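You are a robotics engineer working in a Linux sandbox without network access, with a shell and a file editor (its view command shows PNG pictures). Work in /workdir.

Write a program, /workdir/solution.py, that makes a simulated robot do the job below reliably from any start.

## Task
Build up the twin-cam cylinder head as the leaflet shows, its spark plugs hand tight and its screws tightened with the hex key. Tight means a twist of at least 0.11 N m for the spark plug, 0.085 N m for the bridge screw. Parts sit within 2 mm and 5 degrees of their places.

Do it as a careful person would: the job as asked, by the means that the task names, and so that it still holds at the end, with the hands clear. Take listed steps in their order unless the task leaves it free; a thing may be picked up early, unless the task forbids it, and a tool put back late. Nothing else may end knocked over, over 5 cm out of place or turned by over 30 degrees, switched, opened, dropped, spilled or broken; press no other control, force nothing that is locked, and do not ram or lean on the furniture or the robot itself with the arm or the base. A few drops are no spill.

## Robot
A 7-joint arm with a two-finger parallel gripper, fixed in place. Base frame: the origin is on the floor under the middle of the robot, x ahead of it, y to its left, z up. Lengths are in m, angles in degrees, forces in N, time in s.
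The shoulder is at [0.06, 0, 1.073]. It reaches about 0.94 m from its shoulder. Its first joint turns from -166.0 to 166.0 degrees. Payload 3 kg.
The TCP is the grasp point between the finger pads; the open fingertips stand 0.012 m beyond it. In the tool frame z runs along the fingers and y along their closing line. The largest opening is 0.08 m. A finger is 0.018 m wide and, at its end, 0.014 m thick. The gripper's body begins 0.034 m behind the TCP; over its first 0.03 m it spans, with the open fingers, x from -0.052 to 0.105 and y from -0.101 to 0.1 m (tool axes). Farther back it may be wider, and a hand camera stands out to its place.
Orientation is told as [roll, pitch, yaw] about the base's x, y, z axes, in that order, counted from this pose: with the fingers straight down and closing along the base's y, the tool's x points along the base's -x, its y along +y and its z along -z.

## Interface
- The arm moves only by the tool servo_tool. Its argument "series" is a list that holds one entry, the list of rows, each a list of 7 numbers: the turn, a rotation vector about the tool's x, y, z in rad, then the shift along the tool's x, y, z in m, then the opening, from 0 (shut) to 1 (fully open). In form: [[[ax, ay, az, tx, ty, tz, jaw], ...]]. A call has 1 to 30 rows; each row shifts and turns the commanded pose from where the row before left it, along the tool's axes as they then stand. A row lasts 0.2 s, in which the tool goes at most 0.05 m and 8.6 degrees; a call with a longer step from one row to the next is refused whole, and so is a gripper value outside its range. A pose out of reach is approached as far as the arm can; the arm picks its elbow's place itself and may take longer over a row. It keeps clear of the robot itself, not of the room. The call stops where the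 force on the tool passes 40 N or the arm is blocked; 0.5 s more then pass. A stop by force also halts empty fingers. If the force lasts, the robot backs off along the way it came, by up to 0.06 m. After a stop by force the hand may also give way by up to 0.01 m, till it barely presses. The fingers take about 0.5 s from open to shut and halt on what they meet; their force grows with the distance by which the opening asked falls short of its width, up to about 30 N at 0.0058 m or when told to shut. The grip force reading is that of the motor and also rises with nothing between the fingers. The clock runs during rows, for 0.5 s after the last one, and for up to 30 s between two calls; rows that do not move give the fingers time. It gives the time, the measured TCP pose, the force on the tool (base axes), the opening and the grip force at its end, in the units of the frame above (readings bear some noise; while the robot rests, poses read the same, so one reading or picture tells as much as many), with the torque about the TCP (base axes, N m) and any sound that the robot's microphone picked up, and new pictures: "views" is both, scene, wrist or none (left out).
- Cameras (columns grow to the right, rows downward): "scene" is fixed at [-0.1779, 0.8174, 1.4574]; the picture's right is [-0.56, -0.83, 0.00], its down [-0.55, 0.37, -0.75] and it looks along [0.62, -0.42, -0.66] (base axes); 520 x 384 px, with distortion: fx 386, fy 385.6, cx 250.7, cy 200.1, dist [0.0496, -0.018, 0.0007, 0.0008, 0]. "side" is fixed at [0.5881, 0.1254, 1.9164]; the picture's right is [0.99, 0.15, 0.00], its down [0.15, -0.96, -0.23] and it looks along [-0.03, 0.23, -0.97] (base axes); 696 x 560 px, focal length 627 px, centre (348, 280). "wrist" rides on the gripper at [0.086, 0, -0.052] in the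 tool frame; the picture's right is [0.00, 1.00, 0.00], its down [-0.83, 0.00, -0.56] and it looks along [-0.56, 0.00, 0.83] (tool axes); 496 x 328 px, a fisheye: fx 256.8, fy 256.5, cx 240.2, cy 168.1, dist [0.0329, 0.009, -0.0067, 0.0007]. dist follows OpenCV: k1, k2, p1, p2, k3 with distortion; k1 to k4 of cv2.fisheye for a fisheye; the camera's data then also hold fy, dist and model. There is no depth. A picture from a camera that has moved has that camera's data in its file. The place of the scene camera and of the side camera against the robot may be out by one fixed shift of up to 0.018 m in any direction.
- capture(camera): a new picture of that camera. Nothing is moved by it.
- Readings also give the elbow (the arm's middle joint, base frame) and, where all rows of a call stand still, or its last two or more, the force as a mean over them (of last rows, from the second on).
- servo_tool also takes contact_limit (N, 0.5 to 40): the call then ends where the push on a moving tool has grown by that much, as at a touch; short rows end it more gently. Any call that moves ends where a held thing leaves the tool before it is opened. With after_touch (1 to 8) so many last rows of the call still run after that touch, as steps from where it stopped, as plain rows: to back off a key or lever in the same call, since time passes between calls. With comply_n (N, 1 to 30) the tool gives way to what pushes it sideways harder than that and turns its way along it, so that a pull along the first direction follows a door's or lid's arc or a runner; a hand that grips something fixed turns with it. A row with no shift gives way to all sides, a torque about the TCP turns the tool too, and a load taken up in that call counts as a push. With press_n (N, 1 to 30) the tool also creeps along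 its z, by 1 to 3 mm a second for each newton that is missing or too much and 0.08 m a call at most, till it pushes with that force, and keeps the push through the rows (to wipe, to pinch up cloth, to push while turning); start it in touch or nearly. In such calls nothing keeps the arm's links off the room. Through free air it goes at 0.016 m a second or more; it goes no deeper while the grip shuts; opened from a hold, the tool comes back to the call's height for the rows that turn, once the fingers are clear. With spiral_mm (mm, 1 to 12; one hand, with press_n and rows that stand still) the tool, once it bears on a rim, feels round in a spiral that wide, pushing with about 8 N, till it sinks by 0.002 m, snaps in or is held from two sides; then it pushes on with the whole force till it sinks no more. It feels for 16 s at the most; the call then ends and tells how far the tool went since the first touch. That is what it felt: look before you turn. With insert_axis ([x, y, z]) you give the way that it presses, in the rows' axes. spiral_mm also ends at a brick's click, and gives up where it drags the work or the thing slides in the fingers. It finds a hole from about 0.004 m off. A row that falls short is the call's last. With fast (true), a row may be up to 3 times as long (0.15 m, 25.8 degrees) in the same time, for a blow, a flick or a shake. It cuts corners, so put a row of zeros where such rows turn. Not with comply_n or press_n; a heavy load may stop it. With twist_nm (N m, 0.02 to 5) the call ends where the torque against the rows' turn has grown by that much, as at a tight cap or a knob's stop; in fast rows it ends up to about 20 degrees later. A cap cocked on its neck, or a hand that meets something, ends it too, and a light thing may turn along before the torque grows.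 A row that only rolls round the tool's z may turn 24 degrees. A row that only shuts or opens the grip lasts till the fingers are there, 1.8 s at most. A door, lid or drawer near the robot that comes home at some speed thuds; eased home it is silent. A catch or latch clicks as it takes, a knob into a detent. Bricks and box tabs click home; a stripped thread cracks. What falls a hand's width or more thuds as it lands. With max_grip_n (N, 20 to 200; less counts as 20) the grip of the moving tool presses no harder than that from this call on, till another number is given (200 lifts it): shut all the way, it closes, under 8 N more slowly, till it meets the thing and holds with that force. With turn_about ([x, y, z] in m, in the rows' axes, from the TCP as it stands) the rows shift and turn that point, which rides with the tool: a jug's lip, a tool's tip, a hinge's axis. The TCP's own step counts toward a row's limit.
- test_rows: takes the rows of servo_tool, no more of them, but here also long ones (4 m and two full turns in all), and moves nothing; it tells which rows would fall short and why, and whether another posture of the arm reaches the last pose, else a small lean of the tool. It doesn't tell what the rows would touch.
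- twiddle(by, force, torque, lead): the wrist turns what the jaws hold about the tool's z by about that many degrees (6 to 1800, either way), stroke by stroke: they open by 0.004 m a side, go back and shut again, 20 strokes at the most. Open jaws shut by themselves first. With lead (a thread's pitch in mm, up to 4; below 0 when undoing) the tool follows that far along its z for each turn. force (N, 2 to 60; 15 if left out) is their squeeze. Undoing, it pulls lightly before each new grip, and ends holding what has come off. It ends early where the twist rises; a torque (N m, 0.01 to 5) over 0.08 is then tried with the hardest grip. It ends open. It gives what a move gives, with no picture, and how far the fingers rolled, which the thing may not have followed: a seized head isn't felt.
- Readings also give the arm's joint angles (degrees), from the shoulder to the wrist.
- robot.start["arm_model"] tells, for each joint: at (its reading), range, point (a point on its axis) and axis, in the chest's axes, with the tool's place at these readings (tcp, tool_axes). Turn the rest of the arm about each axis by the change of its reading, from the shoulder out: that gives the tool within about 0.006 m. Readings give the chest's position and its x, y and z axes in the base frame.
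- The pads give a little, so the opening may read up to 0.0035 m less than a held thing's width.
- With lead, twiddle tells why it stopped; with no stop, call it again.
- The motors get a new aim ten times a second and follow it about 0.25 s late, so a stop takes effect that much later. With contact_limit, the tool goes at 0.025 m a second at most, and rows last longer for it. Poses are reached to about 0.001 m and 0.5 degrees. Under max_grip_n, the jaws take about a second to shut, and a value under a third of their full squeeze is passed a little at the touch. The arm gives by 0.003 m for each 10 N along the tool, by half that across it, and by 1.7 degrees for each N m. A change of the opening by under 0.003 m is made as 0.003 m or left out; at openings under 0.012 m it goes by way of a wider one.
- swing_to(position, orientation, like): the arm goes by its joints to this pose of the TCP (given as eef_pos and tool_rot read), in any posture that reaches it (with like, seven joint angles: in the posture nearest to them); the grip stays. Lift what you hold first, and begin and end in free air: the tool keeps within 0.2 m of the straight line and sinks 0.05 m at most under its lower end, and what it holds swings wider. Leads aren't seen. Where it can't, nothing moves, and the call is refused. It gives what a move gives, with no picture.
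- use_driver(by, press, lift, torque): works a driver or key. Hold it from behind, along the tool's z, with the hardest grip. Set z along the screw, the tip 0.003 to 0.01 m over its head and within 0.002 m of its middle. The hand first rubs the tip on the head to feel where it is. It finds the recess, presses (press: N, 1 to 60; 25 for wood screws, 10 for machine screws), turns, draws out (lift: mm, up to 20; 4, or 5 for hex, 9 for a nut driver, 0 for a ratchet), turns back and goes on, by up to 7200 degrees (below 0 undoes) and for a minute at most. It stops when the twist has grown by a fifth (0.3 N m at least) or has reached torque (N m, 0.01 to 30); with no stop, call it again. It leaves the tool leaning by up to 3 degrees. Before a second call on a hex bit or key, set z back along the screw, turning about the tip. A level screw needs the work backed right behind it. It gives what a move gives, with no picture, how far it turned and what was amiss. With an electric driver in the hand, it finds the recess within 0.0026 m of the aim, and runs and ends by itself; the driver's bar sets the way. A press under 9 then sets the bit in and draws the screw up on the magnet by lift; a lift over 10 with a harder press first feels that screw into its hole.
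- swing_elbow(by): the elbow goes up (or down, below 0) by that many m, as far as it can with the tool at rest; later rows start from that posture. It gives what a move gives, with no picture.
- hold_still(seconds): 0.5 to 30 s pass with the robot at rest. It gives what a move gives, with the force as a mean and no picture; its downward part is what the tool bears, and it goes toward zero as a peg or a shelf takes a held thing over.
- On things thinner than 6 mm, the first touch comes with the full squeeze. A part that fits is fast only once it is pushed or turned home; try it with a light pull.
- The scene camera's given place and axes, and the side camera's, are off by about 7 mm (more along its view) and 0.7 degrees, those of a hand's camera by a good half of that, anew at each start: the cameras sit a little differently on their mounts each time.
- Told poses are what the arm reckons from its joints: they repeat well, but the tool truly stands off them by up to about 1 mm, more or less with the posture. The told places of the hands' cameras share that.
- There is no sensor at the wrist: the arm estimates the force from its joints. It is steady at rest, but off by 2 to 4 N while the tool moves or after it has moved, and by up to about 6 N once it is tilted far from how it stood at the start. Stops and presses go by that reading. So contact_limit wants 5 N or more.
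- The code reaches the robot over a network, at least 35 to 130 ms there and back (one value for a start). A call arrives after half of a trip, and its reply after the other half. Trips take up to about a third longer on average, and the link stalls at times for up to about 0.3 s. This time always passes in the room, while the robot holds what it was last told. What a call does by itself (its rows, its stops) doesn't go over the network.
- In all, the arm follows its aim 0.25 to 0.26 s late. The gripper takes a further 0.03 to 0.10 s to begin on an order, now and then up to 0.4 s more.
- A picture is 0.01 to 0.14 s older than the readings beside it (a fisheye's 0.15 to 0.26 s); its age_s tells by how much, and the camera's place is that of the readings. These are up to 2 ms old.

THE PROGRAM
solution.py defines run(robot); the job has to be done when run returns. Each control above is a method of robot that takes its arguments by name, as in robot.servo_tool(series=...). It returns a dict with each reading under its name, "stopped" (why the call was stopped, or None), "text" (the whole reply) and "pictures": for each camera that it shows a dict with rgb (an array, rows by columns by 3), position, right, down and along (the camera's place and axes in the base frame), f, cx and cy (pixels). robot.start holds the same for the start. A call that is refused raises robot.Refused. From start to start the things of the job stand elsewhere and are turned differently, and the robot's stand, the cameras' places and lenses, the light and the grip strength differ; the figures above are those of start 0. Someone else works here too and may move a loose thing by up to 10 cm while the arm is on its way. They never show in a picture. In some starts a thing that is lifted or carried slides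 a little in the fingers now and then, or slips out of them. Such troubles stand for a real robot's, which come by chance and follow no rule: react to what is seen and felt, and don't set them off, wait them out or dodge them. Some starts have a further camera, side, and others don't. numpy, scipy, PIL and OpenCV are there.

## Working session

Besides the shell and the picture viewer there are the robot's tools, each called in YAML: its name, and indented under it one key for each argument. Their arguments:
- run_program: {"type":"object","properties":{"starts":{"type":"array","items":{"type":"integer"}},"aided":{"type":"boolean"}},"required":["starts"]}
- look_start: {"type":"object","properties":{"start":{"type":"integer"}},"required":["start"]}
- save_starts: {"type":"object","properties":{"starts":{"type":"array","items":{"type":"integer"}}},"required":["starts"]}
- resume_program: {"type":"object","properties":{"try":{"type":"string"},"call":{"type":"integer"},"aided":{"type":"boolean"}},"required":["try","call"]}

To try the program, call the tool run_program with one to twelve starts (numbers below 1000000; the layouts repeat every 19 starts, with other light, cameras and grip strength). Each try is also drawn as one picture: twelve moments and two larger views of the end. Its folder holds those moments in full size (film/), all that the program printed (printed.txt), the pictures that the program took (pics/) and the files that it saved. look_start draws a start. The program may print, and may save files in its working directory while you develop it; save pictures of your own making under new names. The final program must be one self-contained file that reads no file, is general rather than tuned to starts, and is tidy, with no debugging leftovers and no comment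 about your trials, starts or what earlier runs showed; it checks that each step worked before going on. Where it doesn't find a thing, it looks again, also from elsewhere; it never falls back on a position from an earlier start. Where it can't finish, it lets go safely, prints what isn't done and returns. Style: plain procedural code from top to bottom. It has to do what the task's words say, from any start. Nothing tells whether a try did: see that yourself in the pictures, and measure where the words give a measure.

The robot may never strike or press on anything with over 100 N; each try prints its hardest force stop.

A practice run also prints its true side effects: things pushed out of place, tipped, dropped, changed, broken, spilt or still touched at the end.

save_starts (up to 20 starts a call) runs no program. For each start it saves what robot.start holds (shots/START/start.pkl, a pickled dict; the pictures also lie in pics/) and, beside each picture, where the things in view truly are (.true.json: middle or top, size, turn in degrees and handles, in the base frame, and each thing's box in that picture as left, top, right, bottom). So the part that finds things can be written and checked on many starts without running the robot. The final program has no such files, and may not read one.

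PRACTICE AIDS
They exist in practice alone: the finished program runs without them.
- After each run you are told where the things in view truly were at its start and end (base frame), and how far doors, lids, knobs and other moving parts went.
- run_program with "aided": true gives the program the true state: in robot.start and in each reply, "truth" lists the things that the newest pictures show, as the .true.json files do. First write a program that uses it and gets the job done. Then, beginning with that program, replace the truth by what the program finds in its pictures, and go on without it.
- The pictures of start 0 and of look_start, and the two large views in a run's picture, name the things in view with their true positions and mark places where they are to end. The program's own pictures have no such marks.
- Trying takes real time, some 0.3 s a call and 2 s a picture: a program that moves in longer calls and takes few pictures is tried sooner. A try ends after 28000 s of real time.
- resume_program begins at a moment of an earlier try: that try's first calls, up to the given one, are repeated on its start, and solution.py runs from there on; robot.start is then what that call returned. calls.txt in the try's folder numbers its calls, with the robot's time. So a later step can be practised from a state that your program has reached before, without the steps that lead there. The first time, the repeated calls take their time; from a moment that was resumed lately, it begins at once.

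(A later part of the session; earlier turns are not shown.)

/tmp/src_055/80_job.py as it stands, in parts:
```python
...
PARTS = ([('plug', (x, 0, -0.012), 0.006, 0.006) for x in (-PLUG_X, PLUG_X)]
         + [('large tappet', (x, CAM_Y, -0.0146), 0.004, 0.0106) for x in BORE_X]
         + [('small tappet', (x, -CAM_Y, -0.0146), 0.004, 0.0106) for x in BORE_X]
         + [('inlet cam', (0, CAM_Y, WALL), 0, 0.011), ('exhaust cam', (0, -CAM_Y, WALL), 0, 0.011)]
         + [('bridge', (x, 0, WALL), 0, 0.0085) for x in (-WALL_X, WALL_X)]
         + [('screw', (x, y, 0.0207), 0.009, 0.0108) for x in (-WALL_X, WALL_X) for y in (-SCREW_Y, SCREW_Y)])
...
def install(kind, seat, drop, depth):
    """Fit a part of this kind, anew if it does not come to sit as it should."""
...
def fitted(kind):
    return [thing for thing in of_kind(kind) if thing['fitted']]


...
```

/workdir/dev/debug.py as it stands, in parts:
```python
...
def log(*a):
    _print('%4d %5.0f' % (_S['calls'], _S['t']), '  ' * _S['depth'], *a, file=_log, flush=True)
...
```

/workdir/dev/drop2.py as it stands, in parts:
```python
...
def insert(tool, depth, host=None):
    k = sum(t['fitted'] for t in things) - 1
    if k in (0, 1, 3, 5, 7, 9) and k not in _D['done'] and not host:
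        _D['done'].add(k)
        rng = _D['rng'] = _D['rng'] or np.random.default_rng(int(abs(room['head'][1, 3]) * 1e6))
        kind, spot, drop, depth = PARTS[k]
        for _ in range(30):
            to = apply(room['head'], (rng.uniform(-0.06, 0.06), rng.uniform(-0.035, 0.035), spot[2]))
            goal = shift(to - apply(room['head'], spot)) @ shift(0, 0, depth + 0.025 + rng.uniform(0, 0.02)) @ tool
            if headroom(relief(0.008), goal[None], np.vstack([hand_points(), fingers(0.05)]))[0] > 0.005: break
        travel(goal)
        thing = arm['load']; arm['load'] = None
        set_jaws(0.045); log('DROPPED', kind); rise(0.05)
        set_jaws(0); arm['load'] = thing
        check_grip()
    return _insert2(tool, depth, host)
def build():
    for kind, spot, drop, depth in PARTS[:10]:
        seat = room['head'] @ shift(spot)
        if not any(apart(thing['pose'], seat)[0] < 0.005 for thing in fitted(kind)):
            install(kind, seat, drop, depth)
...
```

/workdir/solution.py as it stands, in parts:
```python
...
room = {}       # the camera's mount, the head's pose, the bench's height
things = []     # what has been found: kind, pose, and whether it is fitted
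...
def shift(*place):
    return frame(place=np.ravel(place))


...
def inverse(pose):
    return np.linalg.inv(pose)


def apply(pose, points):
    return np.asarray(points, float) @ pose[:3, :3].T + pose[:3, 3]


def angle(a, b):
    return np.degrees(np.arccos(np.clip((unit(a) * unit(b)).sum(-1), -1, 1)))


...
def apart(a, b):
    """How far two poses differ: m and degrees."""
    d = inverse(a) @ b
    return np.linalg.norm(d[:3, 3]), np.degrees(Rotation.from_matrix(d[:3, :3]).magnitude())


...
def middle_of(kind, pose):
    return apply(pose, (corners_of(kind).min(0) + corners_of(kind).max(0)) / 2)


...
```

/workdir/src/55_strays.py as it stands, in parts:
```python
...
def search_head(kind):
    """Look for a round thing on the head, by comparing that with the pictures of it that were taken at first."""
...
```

View /tmp/a.png

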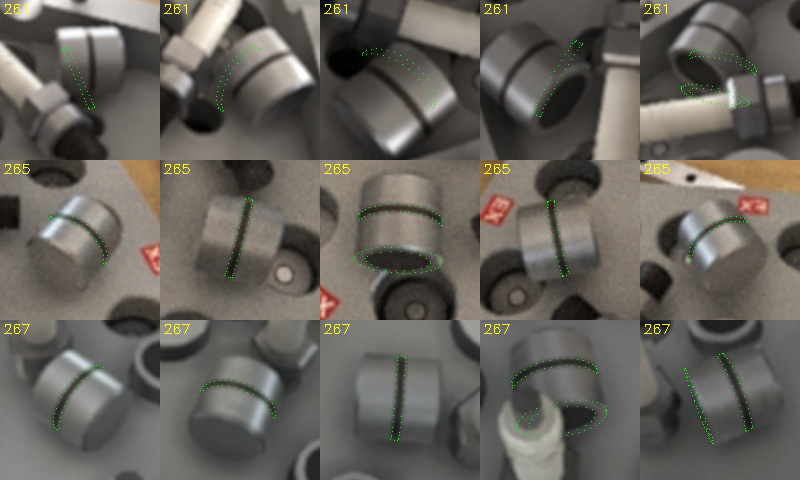

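```bash
cd /workdir; grep -n -A22 "^def build" src/80_job.py; cat dev/mk.py; grep -n "search_head" dev/debug.py dev/wrap.py; python3 - <<'E'
s=open('dev/drop2.py').read()
s=s.replace("(0, 1, 3, 5, 7, 9)","(1, 7, 9, 15, 17)")
s=s[:s.index('def build')]+'''_find_stray = find_stray
def find_stray(cams, kind):
    thing, share = _find_stray(cams, kind)
    log('STRAY', kind, round(share, 2), np.round(1000 * apply(inverse(room['head']), middle_of(kind, thing['pose']))), round(angle(thing['pose'][:3, 2], Z)))
    return thing, share
def ghost(kind):
    n = len(things); log('GHOST TEST', kind); search_head(kind); del things[n:]
def build():
    for k, (kind, spot, drop, depth) in enumerate(PARTS):
        seat = room['head'] @ shift(spot)
        if k in (5, 9, 14, 17): ghost(kind)
        if not any(apart(thing['pose'], seat)[0] < 0.005 for thing in fitted(kind)):
            install(kind, seat, drop, depth)
check_camshafts = report = return_key = lambda: None
'''
open('dev/drop3.py','w').write(s)
E
awk 'length>120' src/*; export OMP_NUM_THREADS=1 OPENBLAS_NUM_THREADS=1; python3 dev/mk.py dev/drop3.py; python3 -m py_compile solution.py && echo ok
```

```text
259:def build():
260-    for kind, spot, drop, depth in PARTS:
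261-        seat = room['head'] @ shift(spot)
262-        if not any(apart(thing['pose'], seat)[0] < 0.005 for thing in fitted(kind)):
263-            install(kind, seat, drop, depth)
264-    for spin in 2 * (135, 60, 170, 100, 25):        # where the key misses a recess, it comes back turned another way
265-        for screw in fitted('screw'):
266-            screw['tight'] = screw.get('tight') or persist(tighten_screw, screw, spin)
267-
268-
269-def check_camshafts():
270-    """The later work may have rolled a camshaft in its bearings."""
271-    for kind, spot, _, _ in PARTS:
272-        if kind in CAMS and not all(persist(confirm, thing, room['head'] @ shift(spot)) for thing in fitted(kind)):
273-            print('Not done: the %s is not known to lie as it should' % kind)
274-
275-
276-def wind_up():
277-    """Put down whatever is still in the hand, and take the hand clear."""
278-    if arm['load'] and not has_slipped():
279-        put_aside()
280-    if 'head' in room:
281-        travel(posture(apply(room['head'], (0, -0.1, 0.25)), 0))
import sys, glob, pickle, base64, zlib, re
src = ''.join(open(f).read() for f in sorted(glob.glob('/workdir/src/[0-9]*.py')))
if len(sys.argv) > 1:
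    src += '\n' + open('/workdir/dev/debug.py').read()
    for f in sys.argv[1:]:
        e = open(f).read()
        e = re.sub(r'LOAD\((.*?)\)', lambda m: 'unpack(%r)' % base64.b64encode(zlib.compress(open(m.group(1).strip('\'"'), 'rb').read())).decode(), e)
        src += '\n' + e
compile(src, 'solution.py', 'exec')
open('/workdir/solution.py', 'w').write(src.rstrip('\n') + '\n')
print(src.count('\n'), 'lines')
dev/debug.py:74:for _n in ('install fetch approach insert set_down stow put_aside find_again look_round take_stock drag rake press_home tighten_plug tighten_screw hold_key return_key recover wind_up search_head').split():
2697 lines
ok
```

run_program:
  starts: [260,261,266,273]
  aided: true

```text
start 260: the program ran to its end; ended at 2903 s after 989 calls; force stops 0; side effects: none; picture: runs/059_start260/film.png
truly, at the start (base frame, m): large tappet middle [0.49, 0.507, 0.752], turned 161.0 degrees; large tappet middle [0.156, 0.441, 0.752], turned -132.0 degrees; large tappet middle [0.272, 0.236, 0.752], turned -39.0 degrees; large tappet middle [0.066, 0.529, 0.752], turned -6.0 degrees; small tappet middle [-0.006, 0.488, 0.752], turned -30.0 degrees; small tappet middle [0.288, 0.652, 0.752], turned 153.0 degrees; small tappet middle [0.27, 0.352, 0.752], turned -64.0 degrees; small tappet middle [0.186, 0.322, 0.752], turned 42.0 degrees; inlet camshaft middle [0.196, 0.508, 0.776], turned -42.0 degrees; exhaust camshaft middle [0.253, 0.564, 0.776], turned -42.0 degrees; bearing bridge middle [0.6, 0.164, 0.749], turned 7.0 degrees; bearing bridge middle [0.763, 0.197, 0.749], turned 9.0 degrees; spark plug middle [0.376, 0.13, 0.75], turned 29.0 degrees; spark plug middle [0.512, -0.039, 0.75], turned 42.0 degrees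; bridge screw middle [0.403, 0.174, 0.744], turned -170.0 degrees; bridge screw middle [0.667, 0.102, 0.744], turned 83.0 degrees
truly, at the end (base frame, m): large tappet middle [0.539, 0.314, 0.819], turned 106.0 degrees; large tappet middle [0.48, 0.373, 0.819], turned 14.0 degrees; large tappet middle [0.515, 0.338, 0.819], turned 36.0 degrees; large tappet middle [0.455, 0.398, 0.819], turned -91.0 degrees; small tappet middle [0.479, 0.253, 0.819], turned 96.0 degrees; small tappet middle [0.394, 0.337, 0.819], turned 68.0 degrees; small tappet middle [0.419, 0.312, 0.819], turned 108.0 degrees; small tappet middle [0.454, 0.278, 0.819], turned 118.0 degrees; inlet camshaft middle [0.487, 0.366, 0.844], turned -45.0 degrees; exhaust camshaft middle [0.431, 0.3, 0.844], turned -45.0 degrees; bearing bridge middle [0.529, 0.263, 0.854], turned -45.0 degrees; bearing bridge middle [0.404, 0.387, 0.854], turned 135.0 degrees; spark plug middle [0.437, 0.355, 0.848], turned 176.0 degrees; spark plug middle [0.496, 0.296, 0.848], turned -94.0 degrees; bridge screw middle [0.484, 0.218, 0.859], turned -50.0 degrees; bridge screw middle [0.45, 0.433, 0.859], turned 5.0 degrees
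89 Trying again: the plug has slipped out of the fingers
290 Trying again: the small tappet has slipped out of the fingers
473 Trying again: the small tappet has slipped out of the fingers
719 Trying again: the screw has slipped out of the fingers
870 Trying again: the screw has slipped out of the fingers
988 Stopped: no screw is to be found
989 end t=2903 cpu=507

start 261: the program ran to its end; ended at 1527 s after 543 calls; force stops 0; side effects: none; picture: runs/059_start261/film.png
truly, at the start (base frame, m): large tappet middle [0.393, 0.581, 0.752], turned 96.0 degrees; large tappet middle [0.35, 0.314, 0.752], turned 71.0 degrees; large tappet middle [0.341, 0.741, 0.752], turned -120.0 degrees; large tappet middle [0.339, 0.528, 0.752], turned 64.0 degrees; small tappet middle [0.405, 0.7, 0.752], turned -10.0 degrees; small tappet middle [0.704, 0.561, 0.752], turned 20.0 degrees; small tappet middle [0.383, 0.419, 0.752], turned 115.0 degrees; small tappet middle [0.355, 0.625, 0.752], turned -1.0 degrees; inlet camshaft middle [0.532, 0.618, 0.776], turned -85.0 degrees; exhaust camshaft middle [0.612, 0.619, 0.776], turned -85.0 degrees; bearing bridge middle [0.394, -0.196, 0.749], turned 85.0 degrees; bearing bridge middle [0.701, -0.012, 0.749], turned 163.0 degrees; spark plug middle [0.619, 0.112, 0.75], turned -174.0 degrees; spark plug middle [0.387, 0.211, 0.75], turned 90.0 degrees; bridge screw middle [0.718, 0.235, 0.744], turned 21.0 degrees; bridge screw middle [0.481, 0.136, 0.744], turned -171.0 degrees
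truly, at the end (base frame, m): large tappet middle [0.603, 0.276, 0.819], turned 136.0 degrees; large tappet middle [0.603, 0.324, 0.819], turned -109.0 degrees; large tappet middle [0.603, 0.241, 0.819], turned -130.0 degrees; large tappet middle [0.603, 0.36, 0.819], turned 35.0 degrees; small tappet middle [0.517, 0.275, 0.819], turned 28.0 degrees; small tappet middle [0.542, 0.281, 0.835], turned 1.0 degrees; small tappet middle [0.517, 0.324, 0.819], turned -165.0 degrees; small tappet middle [0.517, 0.36, 0.819], turned 30.0 degrees; inlet camshaft middle [0.532, 0.618, 0.776], turned -85.0 degrees; exhaust camshaft middle [0.612, 0.619, 0.776], turned -85.0 degrees; bearing bridge middle [0.394, -0.196, 0.749], turned 85.0 degrees; bearing bridge middle [0.701, -0.012, 0.749], turned 163.0 degrees; spark plug middle [0.56, 0.342, 0.848], turned -120.0 degrees; spark plug middle [0.56, 0.258, 0.848], turned 55.0 degrees; bridge screw middle [0.718, 0.235, 0.744], turned 21.0 degrees; bridge screw middle [0.481, 0.136, 0.744], turned -171.0 degrees
126 Trying again: the plug has slipped out of the fingers
308 Trying again: the small tappet has slipped out of the fingers
420 Trying again: the small tappet has slipped out of the fingers
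542 Stopped: no small tappet is to be found
543 end t=1527 cpu=216

start 266: the program ran to its end; ended at 6825 s after 1965 calls; force stops 1, the hardest at 40 N; side effects: none; picture: runs/059_start266/film.png
truly, at the start (base frame, m): large tappet middle [0.404, 0.539, 0.752], turned -155.0 degrees; large tappet middle [0.351, 0.584, 0.752], turned -72.0 degrees; large tappet middle [0.489, 0.376, 0.752], turned 19.0 degrees; large tappet middle [0.26, 0.649, 0.752], turned 178.0 degrees; small tappet middle [0.361, 0.445, 0.752], turned -87.0 degrees; small tappet middle [0.471, 0.293, 0.752], turned -98.0 degrees; small tappet middle [0.419, 0.474, 0.752], turned 132.0 degrees; small tappet middle [0.214, 0.744, 0.752], turned -170.0 degrees; inlet camshaft middle [0.407, 0.655, 0.776], turned -40.0 degrees; exhaust camshaft middle [0.462, 0.713, 0.776], turned -40.0 degrees; bearing bridge middle [0.791, 0.272, 0.749], turned 74.0 degrees; bearing bridge middle [0.925, 0.088, 0.749], turned -130.0 degrees; spark plug middle [0.543, 0.181, 0.75], turned 136.0 degrees; spark plug middle [0.739, 0.202, 0.75], turned -145.0 degrees; bridge screw middle [0.803, 0.447, 0.744], turned 114.0 degrees; bridge screw middle [0.672, 0.107, 0.744], turned 27.0 degrees
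truly, at the end (base frame, m): large tappet middle [0.716, 0.419, 0.819], turned 70.0 degrees; large tappet middle [0.632, 0.504, 0.819], turned -167.0 degrees; large tappet middle [0.691, 0.444, 0.819], turned -26.0 degrees; large tappet middle [0.657, 0.479, 0.819], turned 133.0 degrees; small tappet middle [0.596, 0.418, 0.819], turned 49.0 degrees; small tappet middle [0.571, 0.443, 0.819], turned -73.0 degrees; small tappet middle [0.631, 0.384, 0.819], turned 34.0 degrees; small tappet middle [0.655, 0.359, 0.819], turned 155.0 degrees; inlet camshaft middle [0.664, 0.471, 0.844], turned -45.0 degrees; exhaust camshaft middle [0.608, 0.406, 0.844], turned -45.0 degrees; bearing bridge middle [0.581, 0.494, 0.854], turned -45.0 degrees; bearing bridge middle [0.798, 0.241, 0.749], turned -77.0 degrees; spark plug middle [0.614, 0.461, 0.848], turned 165.0 degrees; spark plug middle [0.673, 0.402, 0.848], turned 150.0 degrees; bridge screw middle [0.66, 0.324, 0.859], turned 20.0 degrees; bridge screw middle [0.536, 0.448, 0.859], turned -50.0 degrees
103 Trying again: the plug has slipped out of the fingers
303 Trying again: the small tappet has slipped out of the fingers
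420 Trying again: the small tappet has slipped out of the fingers
653 Trying again: the screw has slipped out of the fingers
1964 Stopped: no screw is to be found
1965 end t=6825 cpu=2018

start 273: the program ran to its end; ended at 1658 s after 557 calls; force stops 0; side effects: none; picture: runs/059_start273/film.png
truly, at the start (base frame, m): large tappet middle [0.68, 0.416, 0.752], turned 164.0 degrees; large tappet middle [0.34, 0.489, 0.752], turned -109.0 degrees; large tappet middle [0.285, 0.547, 0.752], turned 159.0 degrees; large tappet middle [0.265, 0.175, 0.752], turned -152.0 degrees; small tappet middle [0.313, 0.4, 0.752], turned -114.0 degrees; small tappet middle [0.448, 0.69, 0.752], turned 84.0 degrees; small tappet middle [0.286, 0.236, 0.752], turned 176.0 degrees; small tappet middle [0.271, 0.298, 0.752], turned -37.0 degrees; inlet camshaft middle [0.446, 0.49, 0.776], turned -101.0 degrees; exhaust camshaft middle [0.523, 0.469, 0.776], turned -101.0 degrees; bearing bridge middle [0.435, 0.04, 0.749], turned 109.0 degrees; bearing bridge middle [0.608, 0.203, 0.749], turned 170.0 degrees; spark plug middle [0.434, -0.114, 0.75], turned -127.0 degrees; spark plug middle [0.547, 0.058, 0.75], turned 134.0 degrees; bridge screw middle [0.318, 0.1, 0.744], turned -108.0 degrees; bridge screw middle [0.242, -0.248, 0.744], turned -168.0 degrees
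truly, at the end (base frame, m): large tappet middle [0.503, 0.175, 0.819], turned 152.0 degrees; large tappet middle [0.503, 0.259, 0.819], turned -47.0 degrees; large tappet middle [0.503, 0.224, 0.819], turned 126.0 degrees; large tappet middle [0.503, 0.141, 0.819], turned 107.0 degrees; small tappet middle [0.417, 0.225, 0.819], turned 70.0 degrees; small tappet middle [0.417, 0.175, 0.819], turned -62.0 degrees; small tappet middle [0.431, 0.2, 0.835], turned 117.0 degrees; small tappet middle [0.417, 0.26, 0.819], turned -17.0 degrees; inlet camshaft middle [0.446, 0.49, 0.776], turned -101.0 degrees; exhaust camshaft middle [0.523, 0.469, 0.776], turned -101.0 degrees; bearing bridge middle [0.435, 0.04, 0.749], turned 109.0 degrees; bearing bridge middle [0.608, 0.203, 0.749], turned 170.0 degrees; spark plug middle [0.46, 0.242, 0.848], turned -127.0 degrees; spark plug middle [0.46, 0.158, 0.848], turned 62.0 degrees; bridge screw middle [0.318, 0.1, 0.744], turned -108.0 degrees; bridge screw middle [0.242, -0.248, 0.744], turned -168.0 degrees
123 Trying again: the plug has slipped out of the fingers
305 Trying again: the small tappet has slipped out of the fingers
419 Trying again: the small tappet has slipped out of the fingers
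556 Stopped: no small tappet is to be found
557 end t=1658 cpu=249
```

```bash
cd /workdir; cp /tmp/solution_055.py solution.py; for s in 260 261 266 273; do echo == $s; grep -n -E "DROPPED|STRAY|GHOST|PRINT| rake | drag " runs/059_start$s/log.txt | cut -c1-130 | head -50; done
```

```text
== 260
143:  87   346    DROPPED plug
144:  89   349    PRINT Trying again: the plug has slipped out of the fingers
171: 115   418            STRAY plug 0.79 [59. 59.  7.] 90
269: 225   786  GHOST TEST large tappet
273: 235   810    STRAY large tappet 0.31 [-42.  -0.   8.] 1
322: 288   924    DROPPED small tappet
323: 290   927    PRINT Trying again: the small tappet has slipped out of the fingers
413: 316   999            STRAY small tappet 0.74 [-16.  -8.  12.] 178
418: 316   999      rake small tappet ..
513: 370  1184              STRAY small tappet 0.68 [ -9. -51.  11.] 178
568: 432  1338  GHOST TEST small tappet
574: 443  1368    STRAY small tappet 0.14 [-71. -23.  11.] 173
601: 471  1457    DROPPED small tappet
602: 473  1459    PRINT Trying again: the small tappet has slipped out of the fingers
668: 498  1526            STRAY small tappet 0.85 [  2. -12.  13.] 1
801: 646  1911  GHOST TEST screw
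804: 656  1933    STRAY screw 0.41 [ 85. -89.  38.] 72
864: 717  2125    DROPPED screw
865: 719  2128    PRINT Trying again: the screw has slipped out of the fingers
938: 792  2334  GHOST TEST screw
941: 803  2361    STRAY screw 0.23 [ 43. -79.  25.] 90
948: 803  2361      rake screw ..
1001: 868  2576    DROPPED screw
1002: 870  2578    PRINT Trying again: the screw has slipped out of the fingers
1113: 895  2649            STRAY screw 0.25 [ 44. -84.  22.] 93
1294: 988  2878  PRINT Stopped: no screw is to be found
1298: 989  2903  PRINT end t=2903 cpu=507
== 261
200: 124   436    DROPPED plug
201: 126   439    PRINT Trying again: the plug has slipped out of the fingers
305: 243   806  GHOST TEST large tappet
309: 253   828    STRAY large tappet 0.09 [-68. -20.   9.] 5
357: 306   936    DROPPED small tappet
358: 308   939    PRINT Trying again: the small tappet has slipped out of the fingers
428: 334  1013            STRAY small tappet 0.78 [-17. -12.  12.] 2
478: 397  1153  GHOST TEST small tappet
484: 408  1182    STRAY small tappet 0.15 [-70. -20.  10.] 178
495: 418  1217    DROPPED small tappet
496: 420  1220    PRINT Trying again: the small tappet has slipped out of the fingers
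532: 447  1289            STRAY small tappet 0.29 [ 14. -17.   9.] 175
647: 542  1515  PRINT Stopped: no small tappet is to be found
651: 543  1527  PRINT end t=1527 cpu=216
== 266
187: 101   379    DROPPED plug
188: 103   382    PRINT Trying again: the plug has slipped out of the fingers
209: 130   459            STRAY plug 0.83 [ 31. -57.   6.] 91
304: 236   812  GHOST TEST large tappet
308: 246   836    STRAY large tappet 0.23 [-41.  -0.   6.] 7
353: 301   954    DROPPED small tappet
354: 303   956    PRINT Trying again: the small tappet has slipped out of the fingers
414: 331  1037            STRAY small tappet 0.74 [-10.  12.  13.] 1
464: 398  1208  GHOST TEST small tappet
470: 408  1233    STRAY small tappet 0.09 [-113.  -49.   17.] 176
481: 418  1264    DROPPED small tappet
482: 420  1267    PRINT Trying again: the small tappet has slipped out of the fingers
542: 447  1340            STRAY small tappet 0.69 [ 6. -8. 14.] 90
667: 578  1687      drag {thing=bridge<441.6 -42.6 -81.8|-0.00 -0.00 1.00> grip=grip(use 3 w 0) tool=<396.6 -44.4 -48.9|-0.04 0.50
700: 614  1774  GHOST TEST screw
703: 624  1796    STRAY screw 0.18 [ 56. -99.  29.] 135
731: 651  1859    DROPPED screw
732: 653  1862    PRINT Trying again: the screw has slipped out of the fingers
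813: 680  1937            STRAY screw 0.21 [ 56. -98.  30.] 136
967: 725  2094              STRAY screw 0.21 [  61. -100.   21.] 110
995: 750  2159      rake screw ..
2928:1139  3701      rake screw ..
4853:1504  5216      rake screw ..
6672:1868  6575  GHOST TEST screw
6675:1879  6602    STRAY screw 0.13 [-17. -98.  20.] 53
6858:1964  6802  PRINT Stopped: no screw is to be found
6862:1965  6825  PRINT end t=6825 cpu=2018
== 273
163: 123   446    PRINT Trying again: the plug has slipped out of the fingers
269: 237   807  GHOST TEST large tappet
273: 247   831    STRAY large tappet 0.42 [-42.   0.   9.] 6
322: 303   948    DROPPED small tappet
323: 305   951    PRINT Trying again: the small tappet has slipped out of the fingers
413: 330  1022            STRAY small tappet 0.81 [  2. -34.  13.] 1
469: 396  1200  GHOST TEST small tappet
475: 407  1230    STRAY small tappet 0.13 [-67.  39.   9.] 175
486: 417  1261    DROPPED small tappet
487: 419  1264    PRINT Trying again: the small tappet has slipped out of the fingers
556: 434  1304      drag {thing=small tappet<132.4 28.6 -82.0|-0.00 -0.00 1.00> grip=grip(use 3 w 0) tool=<130.6 28.3 -43.1|-0.49 
635: 461  1398                STRAY small tappet 0.33 [  1. -25.  11.] 174
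750: 556  1642  PRINT Stopped: no small tappet is to be found
754: 557  1658  PRINT end t=1658 cpu=249
```

```bash
cd /workdir; sed -n 640,735p runs/059_start266/log.txt | cut -c1-165; sed -n 960,1000p runs/059_start266/log.txt | grep -v refit | cut -c1-165; ls runs/059_start266/film
```

```text
 552  1627    fetch bridge <-88.0 -0.0 22.5|0.00 0.00 1.00>
 552  1627      best_pick -> {cost=0.5007 thing=bridge<216.4 -7.9 -81.7|0.00 -0.00 1.00> number=0 tool=<216.4 -7.9 -66.2|-0.00 0.00 -1.00> way=[0. 0. 1.]} 
 552  1627      approach bridge<216.4 -7.9 -81.7|0.00 -0.00 1.00> <216.4 -7.9 -66.2|-0.00 0.00 -1.00> 0.025 [0. 0. 1.]
 554  1633        refit -> 0.8562 bridge<217.0 -8.5 -81.7|0.00 0.00 1.00> [cam554] TRUE-me [-0.   0.7 -0.6] tilt 0 me 0.0
 557  1639        lower -> 0.0003449 <217.7 -8.4 -65.8|0.00 -0.00 -1.00> off [ 0.6 -0.5  0.3] F [-0.1 -0.3  0.3]
 557  1639      approach -> True 
 558  1640      grasp -> None grip(use 0 w 18) n0 open 17.6
 559  1641    fetch -> <-88.0 -0.0 38.0|0.00 0.00 -1.00> 
 559  1641    insert <-88.0 -0.0 38.0|0.00 0.00 -1.00> 0.0085 None
 562  1652      gauge -> 0 cam562 TRUE-me [-0.1 -1.2 -0.3] tilt 0 me 0.2 held-nominal [0.7 0.  0.3]
 567  1659        * servo_tool <-87.8 -0.1 42.2|0.00 0.00 -1.00> F [-0.6  0.4  1.7] stopped in row 8: force changed by as much as was asked; the commanded pose now l
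 568  1661        * servo_tool <-87.8 0.1 42.3|0.00 -0.00 -1.00> F [-0.6  0.3 -0.9] stopped in row 3: force changed by as much as was asked; the commanded pose now l
 568  1661      lower -> 0.003937 <-87.8 0.1 42.3|0.00 -0.00 -1.00> off [0.7 0.4 3.9] F [-0.6  0.3 -0.9]
 569  1667      * servo_tool <-88.1 0.5 38.2|0.00 -0.00 -1.00> F [-3.5 -4.3  7. ] the tool went since the first touch: [0.0003, 0.0006, -0.0002] | stopped in row 8: 
 571  1670    CHECKPOINT
 571  1670    press_home bridge<-88.1 1.1 22.3|-0.00 0.00 1.00> <-88.0 -0.0 22.5|0.00 0.00 1.00>
 576  1684        * servo_tool <-87.6 -0.6 53.1|-0.00 -0.00 -1.00> F [-1.  -0.9  1.5] stopped in row 10: force changed by as much as was asked; the commanded pose no
 577  1686        * servo_tool <-87.8 -0.3 53.0|-0.00 -0.00 -1.00> F [-1.4  0.   2.1] stopped in row 3: force changed by as much as was asked; the commanded pose now
 577  1686      lower -> 0.003481 <-87.8 -0.3 53.0|-0.00 -0.00 -1.00> off [-0.  -0.4  3.5] F [-1.4  0.   2.1]
 578  1687    press_home -> 0.0004815 
 578  1687    forget bridge<-88.0 -0.0 22.5|0.00 0.00 1.00>
 578  1687  install bridge <88.0 0.0 22.5|0.00 0.00 1.00> 0 0.0085
 578  1687    CHECKPOINT
 578  1687    fetch bridge <88.0 0.0 22.5|0.00 0.00 1.00>
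 578  1687      best_pick -> {cost=inf} 
 578  1687      best_pick -> {cost=inf} 
 578  1687      plan_drag -> {thing=bridge<441.6 -42.6 -81.8|-0.00 -0.00 1.00> grip=grip(use 3 w 0) tool=<396.6 -44.4 -48.9|-0.04 0.50 -0.87> step=<-308.3 -773.0 -82
 578  1687      drag {thing=bridge<441.6 -42.6 -81.8|-0.00 -0.00 1.00> grip=grip(use 3 w 0) tool=<396.6 -44.4 -48.9|-0.04 0.50 -0.87> step=<-308.3 -773.0 -822.2|0.00
 578  1687        approach bridge<441.6 -42.6 -81.8|-0.00 -0.00 1.00> <396.6 -44.4 -48.9|-0.04 0.50 -0.87> 0
 580  1700          refit -> 0.9873 bridge<441.8 -42.8 -81.7|-0.00 -0.00 1.00> [cam580] TRUE-me [ 0.   0.  -0.5] tilt 0 me 0.0
 583  1706            * servo_tool <397.0 -44.9 -48.6|-0.03 0.50 -0.87> F [-0.8  0.8  0.4] stopped in row 14: force passed its limit at 40 N (the readings are from a
 583  1706          lower -> 0.0001806 <397.0 -44.9 -48.6|-0.03 0.50 -0.87> off [-0.1 -0.4  0.2] F [-0.8  0.8  0.4]
 583  1706        approach -> True 
 584  1712        * servo_tool <239.5 -57.4 -48.7|-0.03 0.50 -0.86> F [ 1.  -0.4  6.8] 
 586  1714        find_again bridge<284.3 -55.2 -81.7|-0.00 -0.00 1.00>
 586  1714          look_round [0.805 0.191 0.75 ] bridge<284.3 -55.2 -81.7|-0.00 -0.00 1.00>
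 592  1734            forget bridge<284.3 -55.2 -81.7|-0.00 -0.00 1.00>
 592  1734              refit -> 0.9942 bridge<284.1 -55.3 -81.8|0.00 -0.00 1.00> [cam590 cam592 cam588] TRUE-me [ 0.1  0.3 -0.4] tilt 0 me 0.0
 592  1734              refit -> 0.4932 bridge<284.5 -64.4 -72.8|-0.08 1.00 0.00> [cam590 cam592 cam588] TRUE-me [ 0.4  0.4 -0.4] tilt 0 me 90.0
 592  1734              refit -> 0.7761 bridge<284.1 -55.3 -63.7|-0.00 0.00 -1.00> [cam590 cam592 cam588] TRUE-me [ 0.1  0.3 -0.5] tilt 0 me 180.0
 592  1734              refit -> 0.4857 bridge<283.2 -46.3 -72.7|0.08 -1.00 -0.00> [cam590 cam592 cam588] TRUE-me [ 0.3  0.2 -0.5] tilt 0 me 90.0
 592  1734              refit -> 0.9961 bridge<284.0 -54.6 -81.7|0.01 -0.04 1.00> [cam590 cam592 cam588] TRUE-me [ 0.1 -0.1 -0.5] tilt 0 me 2.4
 592  1734              refit -> 0.9942 bridge<284.1 -55.3 -81.8|0.00 -0.00 1.00> [cam590 cam592 cam588] TRUE-me [ 0.1  0.3 -0.4] tilt 0 me 0.0
 592  1734              FOUND bridge<284.1 -55.3 -81.8|0.00 -0.00 1.00> TRUE-me [ 0.1  0.3 -0.4] tilt 0 me 0.0
 592  1734            search -> None missing []
 592  1734      best_pick -> {cost=1.868 thing=bridge<284.1 -55.3 -81.8|0.00 -0.00 1.00> number=4 tool=<283.3 -55.4 -64.4|0.26 0.02 -0.97> way=[0. 0. 1.]} 
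 592  1734      approach bridge<284.1 -55.3 -81.8|0.00 -0.00 1.00> <283.3 -55.4 -64.4|0.26 0.02 -0.97> 0.025 [0. 0. 1.]
 594  1740        refit -> 0.8418 bridge<284.1 -55.5 -81.5|0.00 -0.00 1.00> [cam594] TRUE-me [ 0.1  0.5 -0.7] tilt 0 me 0.1
 597  1746        lower -> -2.054e-07 <283.8 -55.9 -64.1|0.25 0.01 -0.97> off [ 0.1 -0.6 -0. ] F [-1.1  0.3  1. ]
 597  1746      approach -> True 
 598  1747      grasp -> None grip(use 0 w 18) n4 open 17.6
 599  1748    fetch -> <88.0 0.8 39.9|-0.00 -0.26 -0.97> 
 599  1748    insert <88.0 0.8 39.9|-0.00 -0.26 -0.97> 0.0085 None
 601  1753      gauge -> 0 cam601 TRUE-me [ 0.  -0.7 -1.2] tilt 0 me 0.2 held-nominal [-0.4  0.  -0.1]
 605  1760      lower -> 0.001062 <88.0 0.7 41.0|0.00 -0.25 -0.97> off [0.3 0.3 1.1] F [1.7 0.5 1. ]
 607  1762    CHECKPOINT
 607  1762    press_home bridge<88.1 0.4 23.6|-0.00 -0.00 1.00> <88.0 0.0 22.5|0.00 0.00 1.00>
 612  1772      lower -> 0.003381 <88.9 0.4 52.9|0.00 0.00 -1.00> off [ 0.9 -0.4  3.4] F [-2.1 -1.  11.6]
 614  1774    press_home -> 0.0003815 
 614  1774    forget bridge<88.0 0.0 22.5|0.00 0.00 1.00>
 614  1774  GHOST TEST screw
 614  1774  search_head screw
 624  1796    refit -> 0.1799 screw<51.8 -89.1 39.8|0.28 -0.64 -0.71> [cam616 cam618 cam620 cam622] TRUE-me [ 193.7 -109.6 -107.1] tilt 84 me 135.5
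 624  1796    STRAY screw 0.18 [ 56. -99.  29.] 135
 624  1796  install screw <-88.0 -64.0 20.7|0.00 0.00 1.00> 0.009 0.0108
 624  1796    CHECKPOINT
 624  1796    fetch screw <-88.0 -64.0 29.7|0.00 0.00 1.00>
 624  1796      best_pick -> {cost=3.395 thing=screw<264.1 -208.4 -79.4|-0.99 -0.03 0.10> number=2 tool=<235.6 -209.2 -65.3|0.63 0.02 -0.78> way=[0. 0. 1.]} 
 624  1796      approach screw<264.1 -208.4 -79.4|-0.99 -0.03 0.10> <235.6 -209.2 -65.3|0.63 0.02 -0.78> 0.017 [0. 0. 1.]
 626  1809        refit -> 0.9273 screw<264.4 -208.2 -79.4|-0.99 -0.04 0.10> [cam626] TRUE-me [ 0.6  0.3 -0.4] tilt 84 me 84.0
 629  1815        lower -> 0.001223 <235.5 -209.3 -64.1|0.63 0.03 -0.78> off [-0.3  0.3  1.2] F [ 0.4 -1.5  2.6]
 629  1815      approach -> True 
 630  1816      grasp -> None grip(use 0 w 10) n2 open 8.6
 631  1817    fetch -> <-77.7 -67.7 59.5|-0.66 0.24 -0.71> 
 631  1817    insert <-77.7 -67.7 59.5|-0.66 0.24 -0.71> 0.0108 None
 633  1823      gauge -> 0 cam633 TRUE-me [-0.3  0.2 -1.1] tilt 0 me 0.2 held-nominal [-0.4  0.   1.2]
 638  1830      lower -> 0.0003041 <-76.3 -68.1 60.4|-0.66 0.24 -0.71> off [ 0.3 -0.1  0.3] F [ 0.   0.4 -0.4]
 640  1833    CHECKPOINT
 641  1835      refit -> 0.9167 screw<-90.1 -63.2 21.2|0.00 -0.00 1.00> [cam641] TRUE-me [ 2.3 -0.9  0.2] tilt 0 me 0.1
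 641  1835    sits -> True 
 641  1835    forget screw<-90.1 -63.2 21.2|0.00 -0.00 1.00>
 641  1835  install screw <-88.0 64.0 20.7|0.00 0.00 1.00> 0.009 0.0108
 641  1835    CHECKPOINT
 641  1835    fetch screw <-88.0 64.0 29.7|0.00 0.00 1.00>
 641  1835      best_pick -> {cost=8.156 thing=screw<100.5 -116.6 -79.5|0.79 -0.60 0.10> number=4 tool=<122.8 -133.7 -65.2|-0.39 0.29 -0.87> way=[0. 0. 1.]} 
 641  1835      approach screw<100.5 -116.6 -79.5|0.79 -0.60 0.10> <122.8 -133.7 -65.2|-0.39 0.29 -0.87> 0.017 [0. 0. 1.]
 644  1845        refit -> 0.9062 screw<100.9 -116.5 -79.5|0.79 -0.60 0.10> [cam644] TRUE-me [-200.7   61.7  114.7] tilt 0 me 84.0
 647  1850        lower -> -0.0006729 <123.2 -133.9 -65.9|-0.39 0.30 -0.87> off [-0.2 -0.2 -0.7] F [-0.2  0.4  0.5]
 647  1850      approach -> True 
 648  1852      grasp -> None grip(use 0 w 10) n4 open 8.6
 649  1853    fetch -> <-93.5 54.4 59.1|0.41 0.71 -0.57> 
 651  1859    DROPPED screw
 653  1862    PRINT Trying again: the screw has slipped out of the fingers
 653  1862    recover
 654  1863      find_again screw<-9.8 0.8 -97.3|-0.01 -0.00 1.00>
 654  1863        look_round [0.637 0.439 0.74 ] screw<-9.8 0.8 -97.3|-0.01 -0.00 1.00>
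 713  2053            search -> None missing ['screw']
 713  2053            search_head screw
 725  2094              STRAY screw 0.21 [  61. -100.   21.] 110
 725  2094      best_pick -> {cost=3.053 thing=screw<-327.4 -162.6 -79.5|0.86 0.50 0.10> number=2 tool=<-302.8 -148.2 -65.3|-0.54 -0.32 -0.78> way=[0. 0. 1.]} 
 725  2094      approach screw<-327.4 -162.6 -79.5|0.86 0.50 0.10> <-302.8 -148.2 -65.3|-0.54 -0.32 -0.78> 0.017 [0. 0. 1.]
 731  2117        lower -> 0.000418 <-303.3 -148.1 -64.9|-0.55 -0.32 -0.77> off [-0.7  0.8  0.4] F [-0.4 -1.   0.6]
 731  2117      approach -> True 
 732  2119      grasp -> None grip(use 0 w 10) n2 open 8.6
 733  2120    fetch -> <-95.0 55.6 59.5|0.45 0.54 -0.71> 
 733  2120    insert <-95.0 55.6 59.5|0.45 0.54 -0.71> 0.0108 None
 735  2125      gauge -> 0 cam735 TRUE-me [  -0.  -127.9  -48.7] tilt 0 me 0.3 held-nominal [-1.2  0.  -0. ]
 740  2133      lower -> 0.0001319 <-95.7 55.2 58.9|0.45 0.54 -0.71> off [-0.1  0.3  0.1] F [-0.8  0.   2.4]
 742  2136    CHECKPOINT
 743  2137    sits -> True 
 743  2137    forget screw<-86.2 65.9 21.1|-0.00 -0.00 1.00>
 743  2137  install screw <88.0 -64.0 20.7|0.00 0.00 1.00> 0.009 0.0108
 743  2137    CHECKPOINT
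 750  2159    second_look -> False 
 750  2159    fetch screw <88.0 -64.0 29.7|0.00 0.00 1.00>
 750  2159      best_pick -> {cost=inf} 
 750  2159      best_pick -> {cost=inf} 
 750  2159      plan_drag -> {cost=inf} 
 750  2159      rake screw ..
 750  2159        plan_stroke -> {gain=0.01743 thing=screw<87.4 129.7 -79.3|0.93 -0.35 0.10> tools=[<99.0 103.6 19.0|-0.18 0.29 -0.94> <131.9 84.6 19.0|-0.18 0.29 -0
 750  2159        fetch key <0.0 0.0 260.0|0.00 0.00 1.00> [0 1] [True False False False]
 750  2159          best_pick -> {cost=inf} 
 750  2159          best_pick -> {cost=8.547 thing=key<353.9 39.0 31.3|-0.00 -0.01 1.00> number=19 tool=<353.7 37.5 33.9|0.08 0.50 -0.86> way=[0. 0. 1.]} 
 750  2159          approach key<353.9 39.0 31.3|-0.00 -0.01 1.00> <353.7 37.5 33.9|0.08 0.50 -0.86> 0.08 [0. 0. 1.]
00_0s.png
01_84s.png
02_247s.png
03_636s.png
04_1245s.png
05_1712s.png
06_2360s.png
07_2924s.png
08_3992s.png
09_5439s.png
10_6045s.png
11_6825s.png
```

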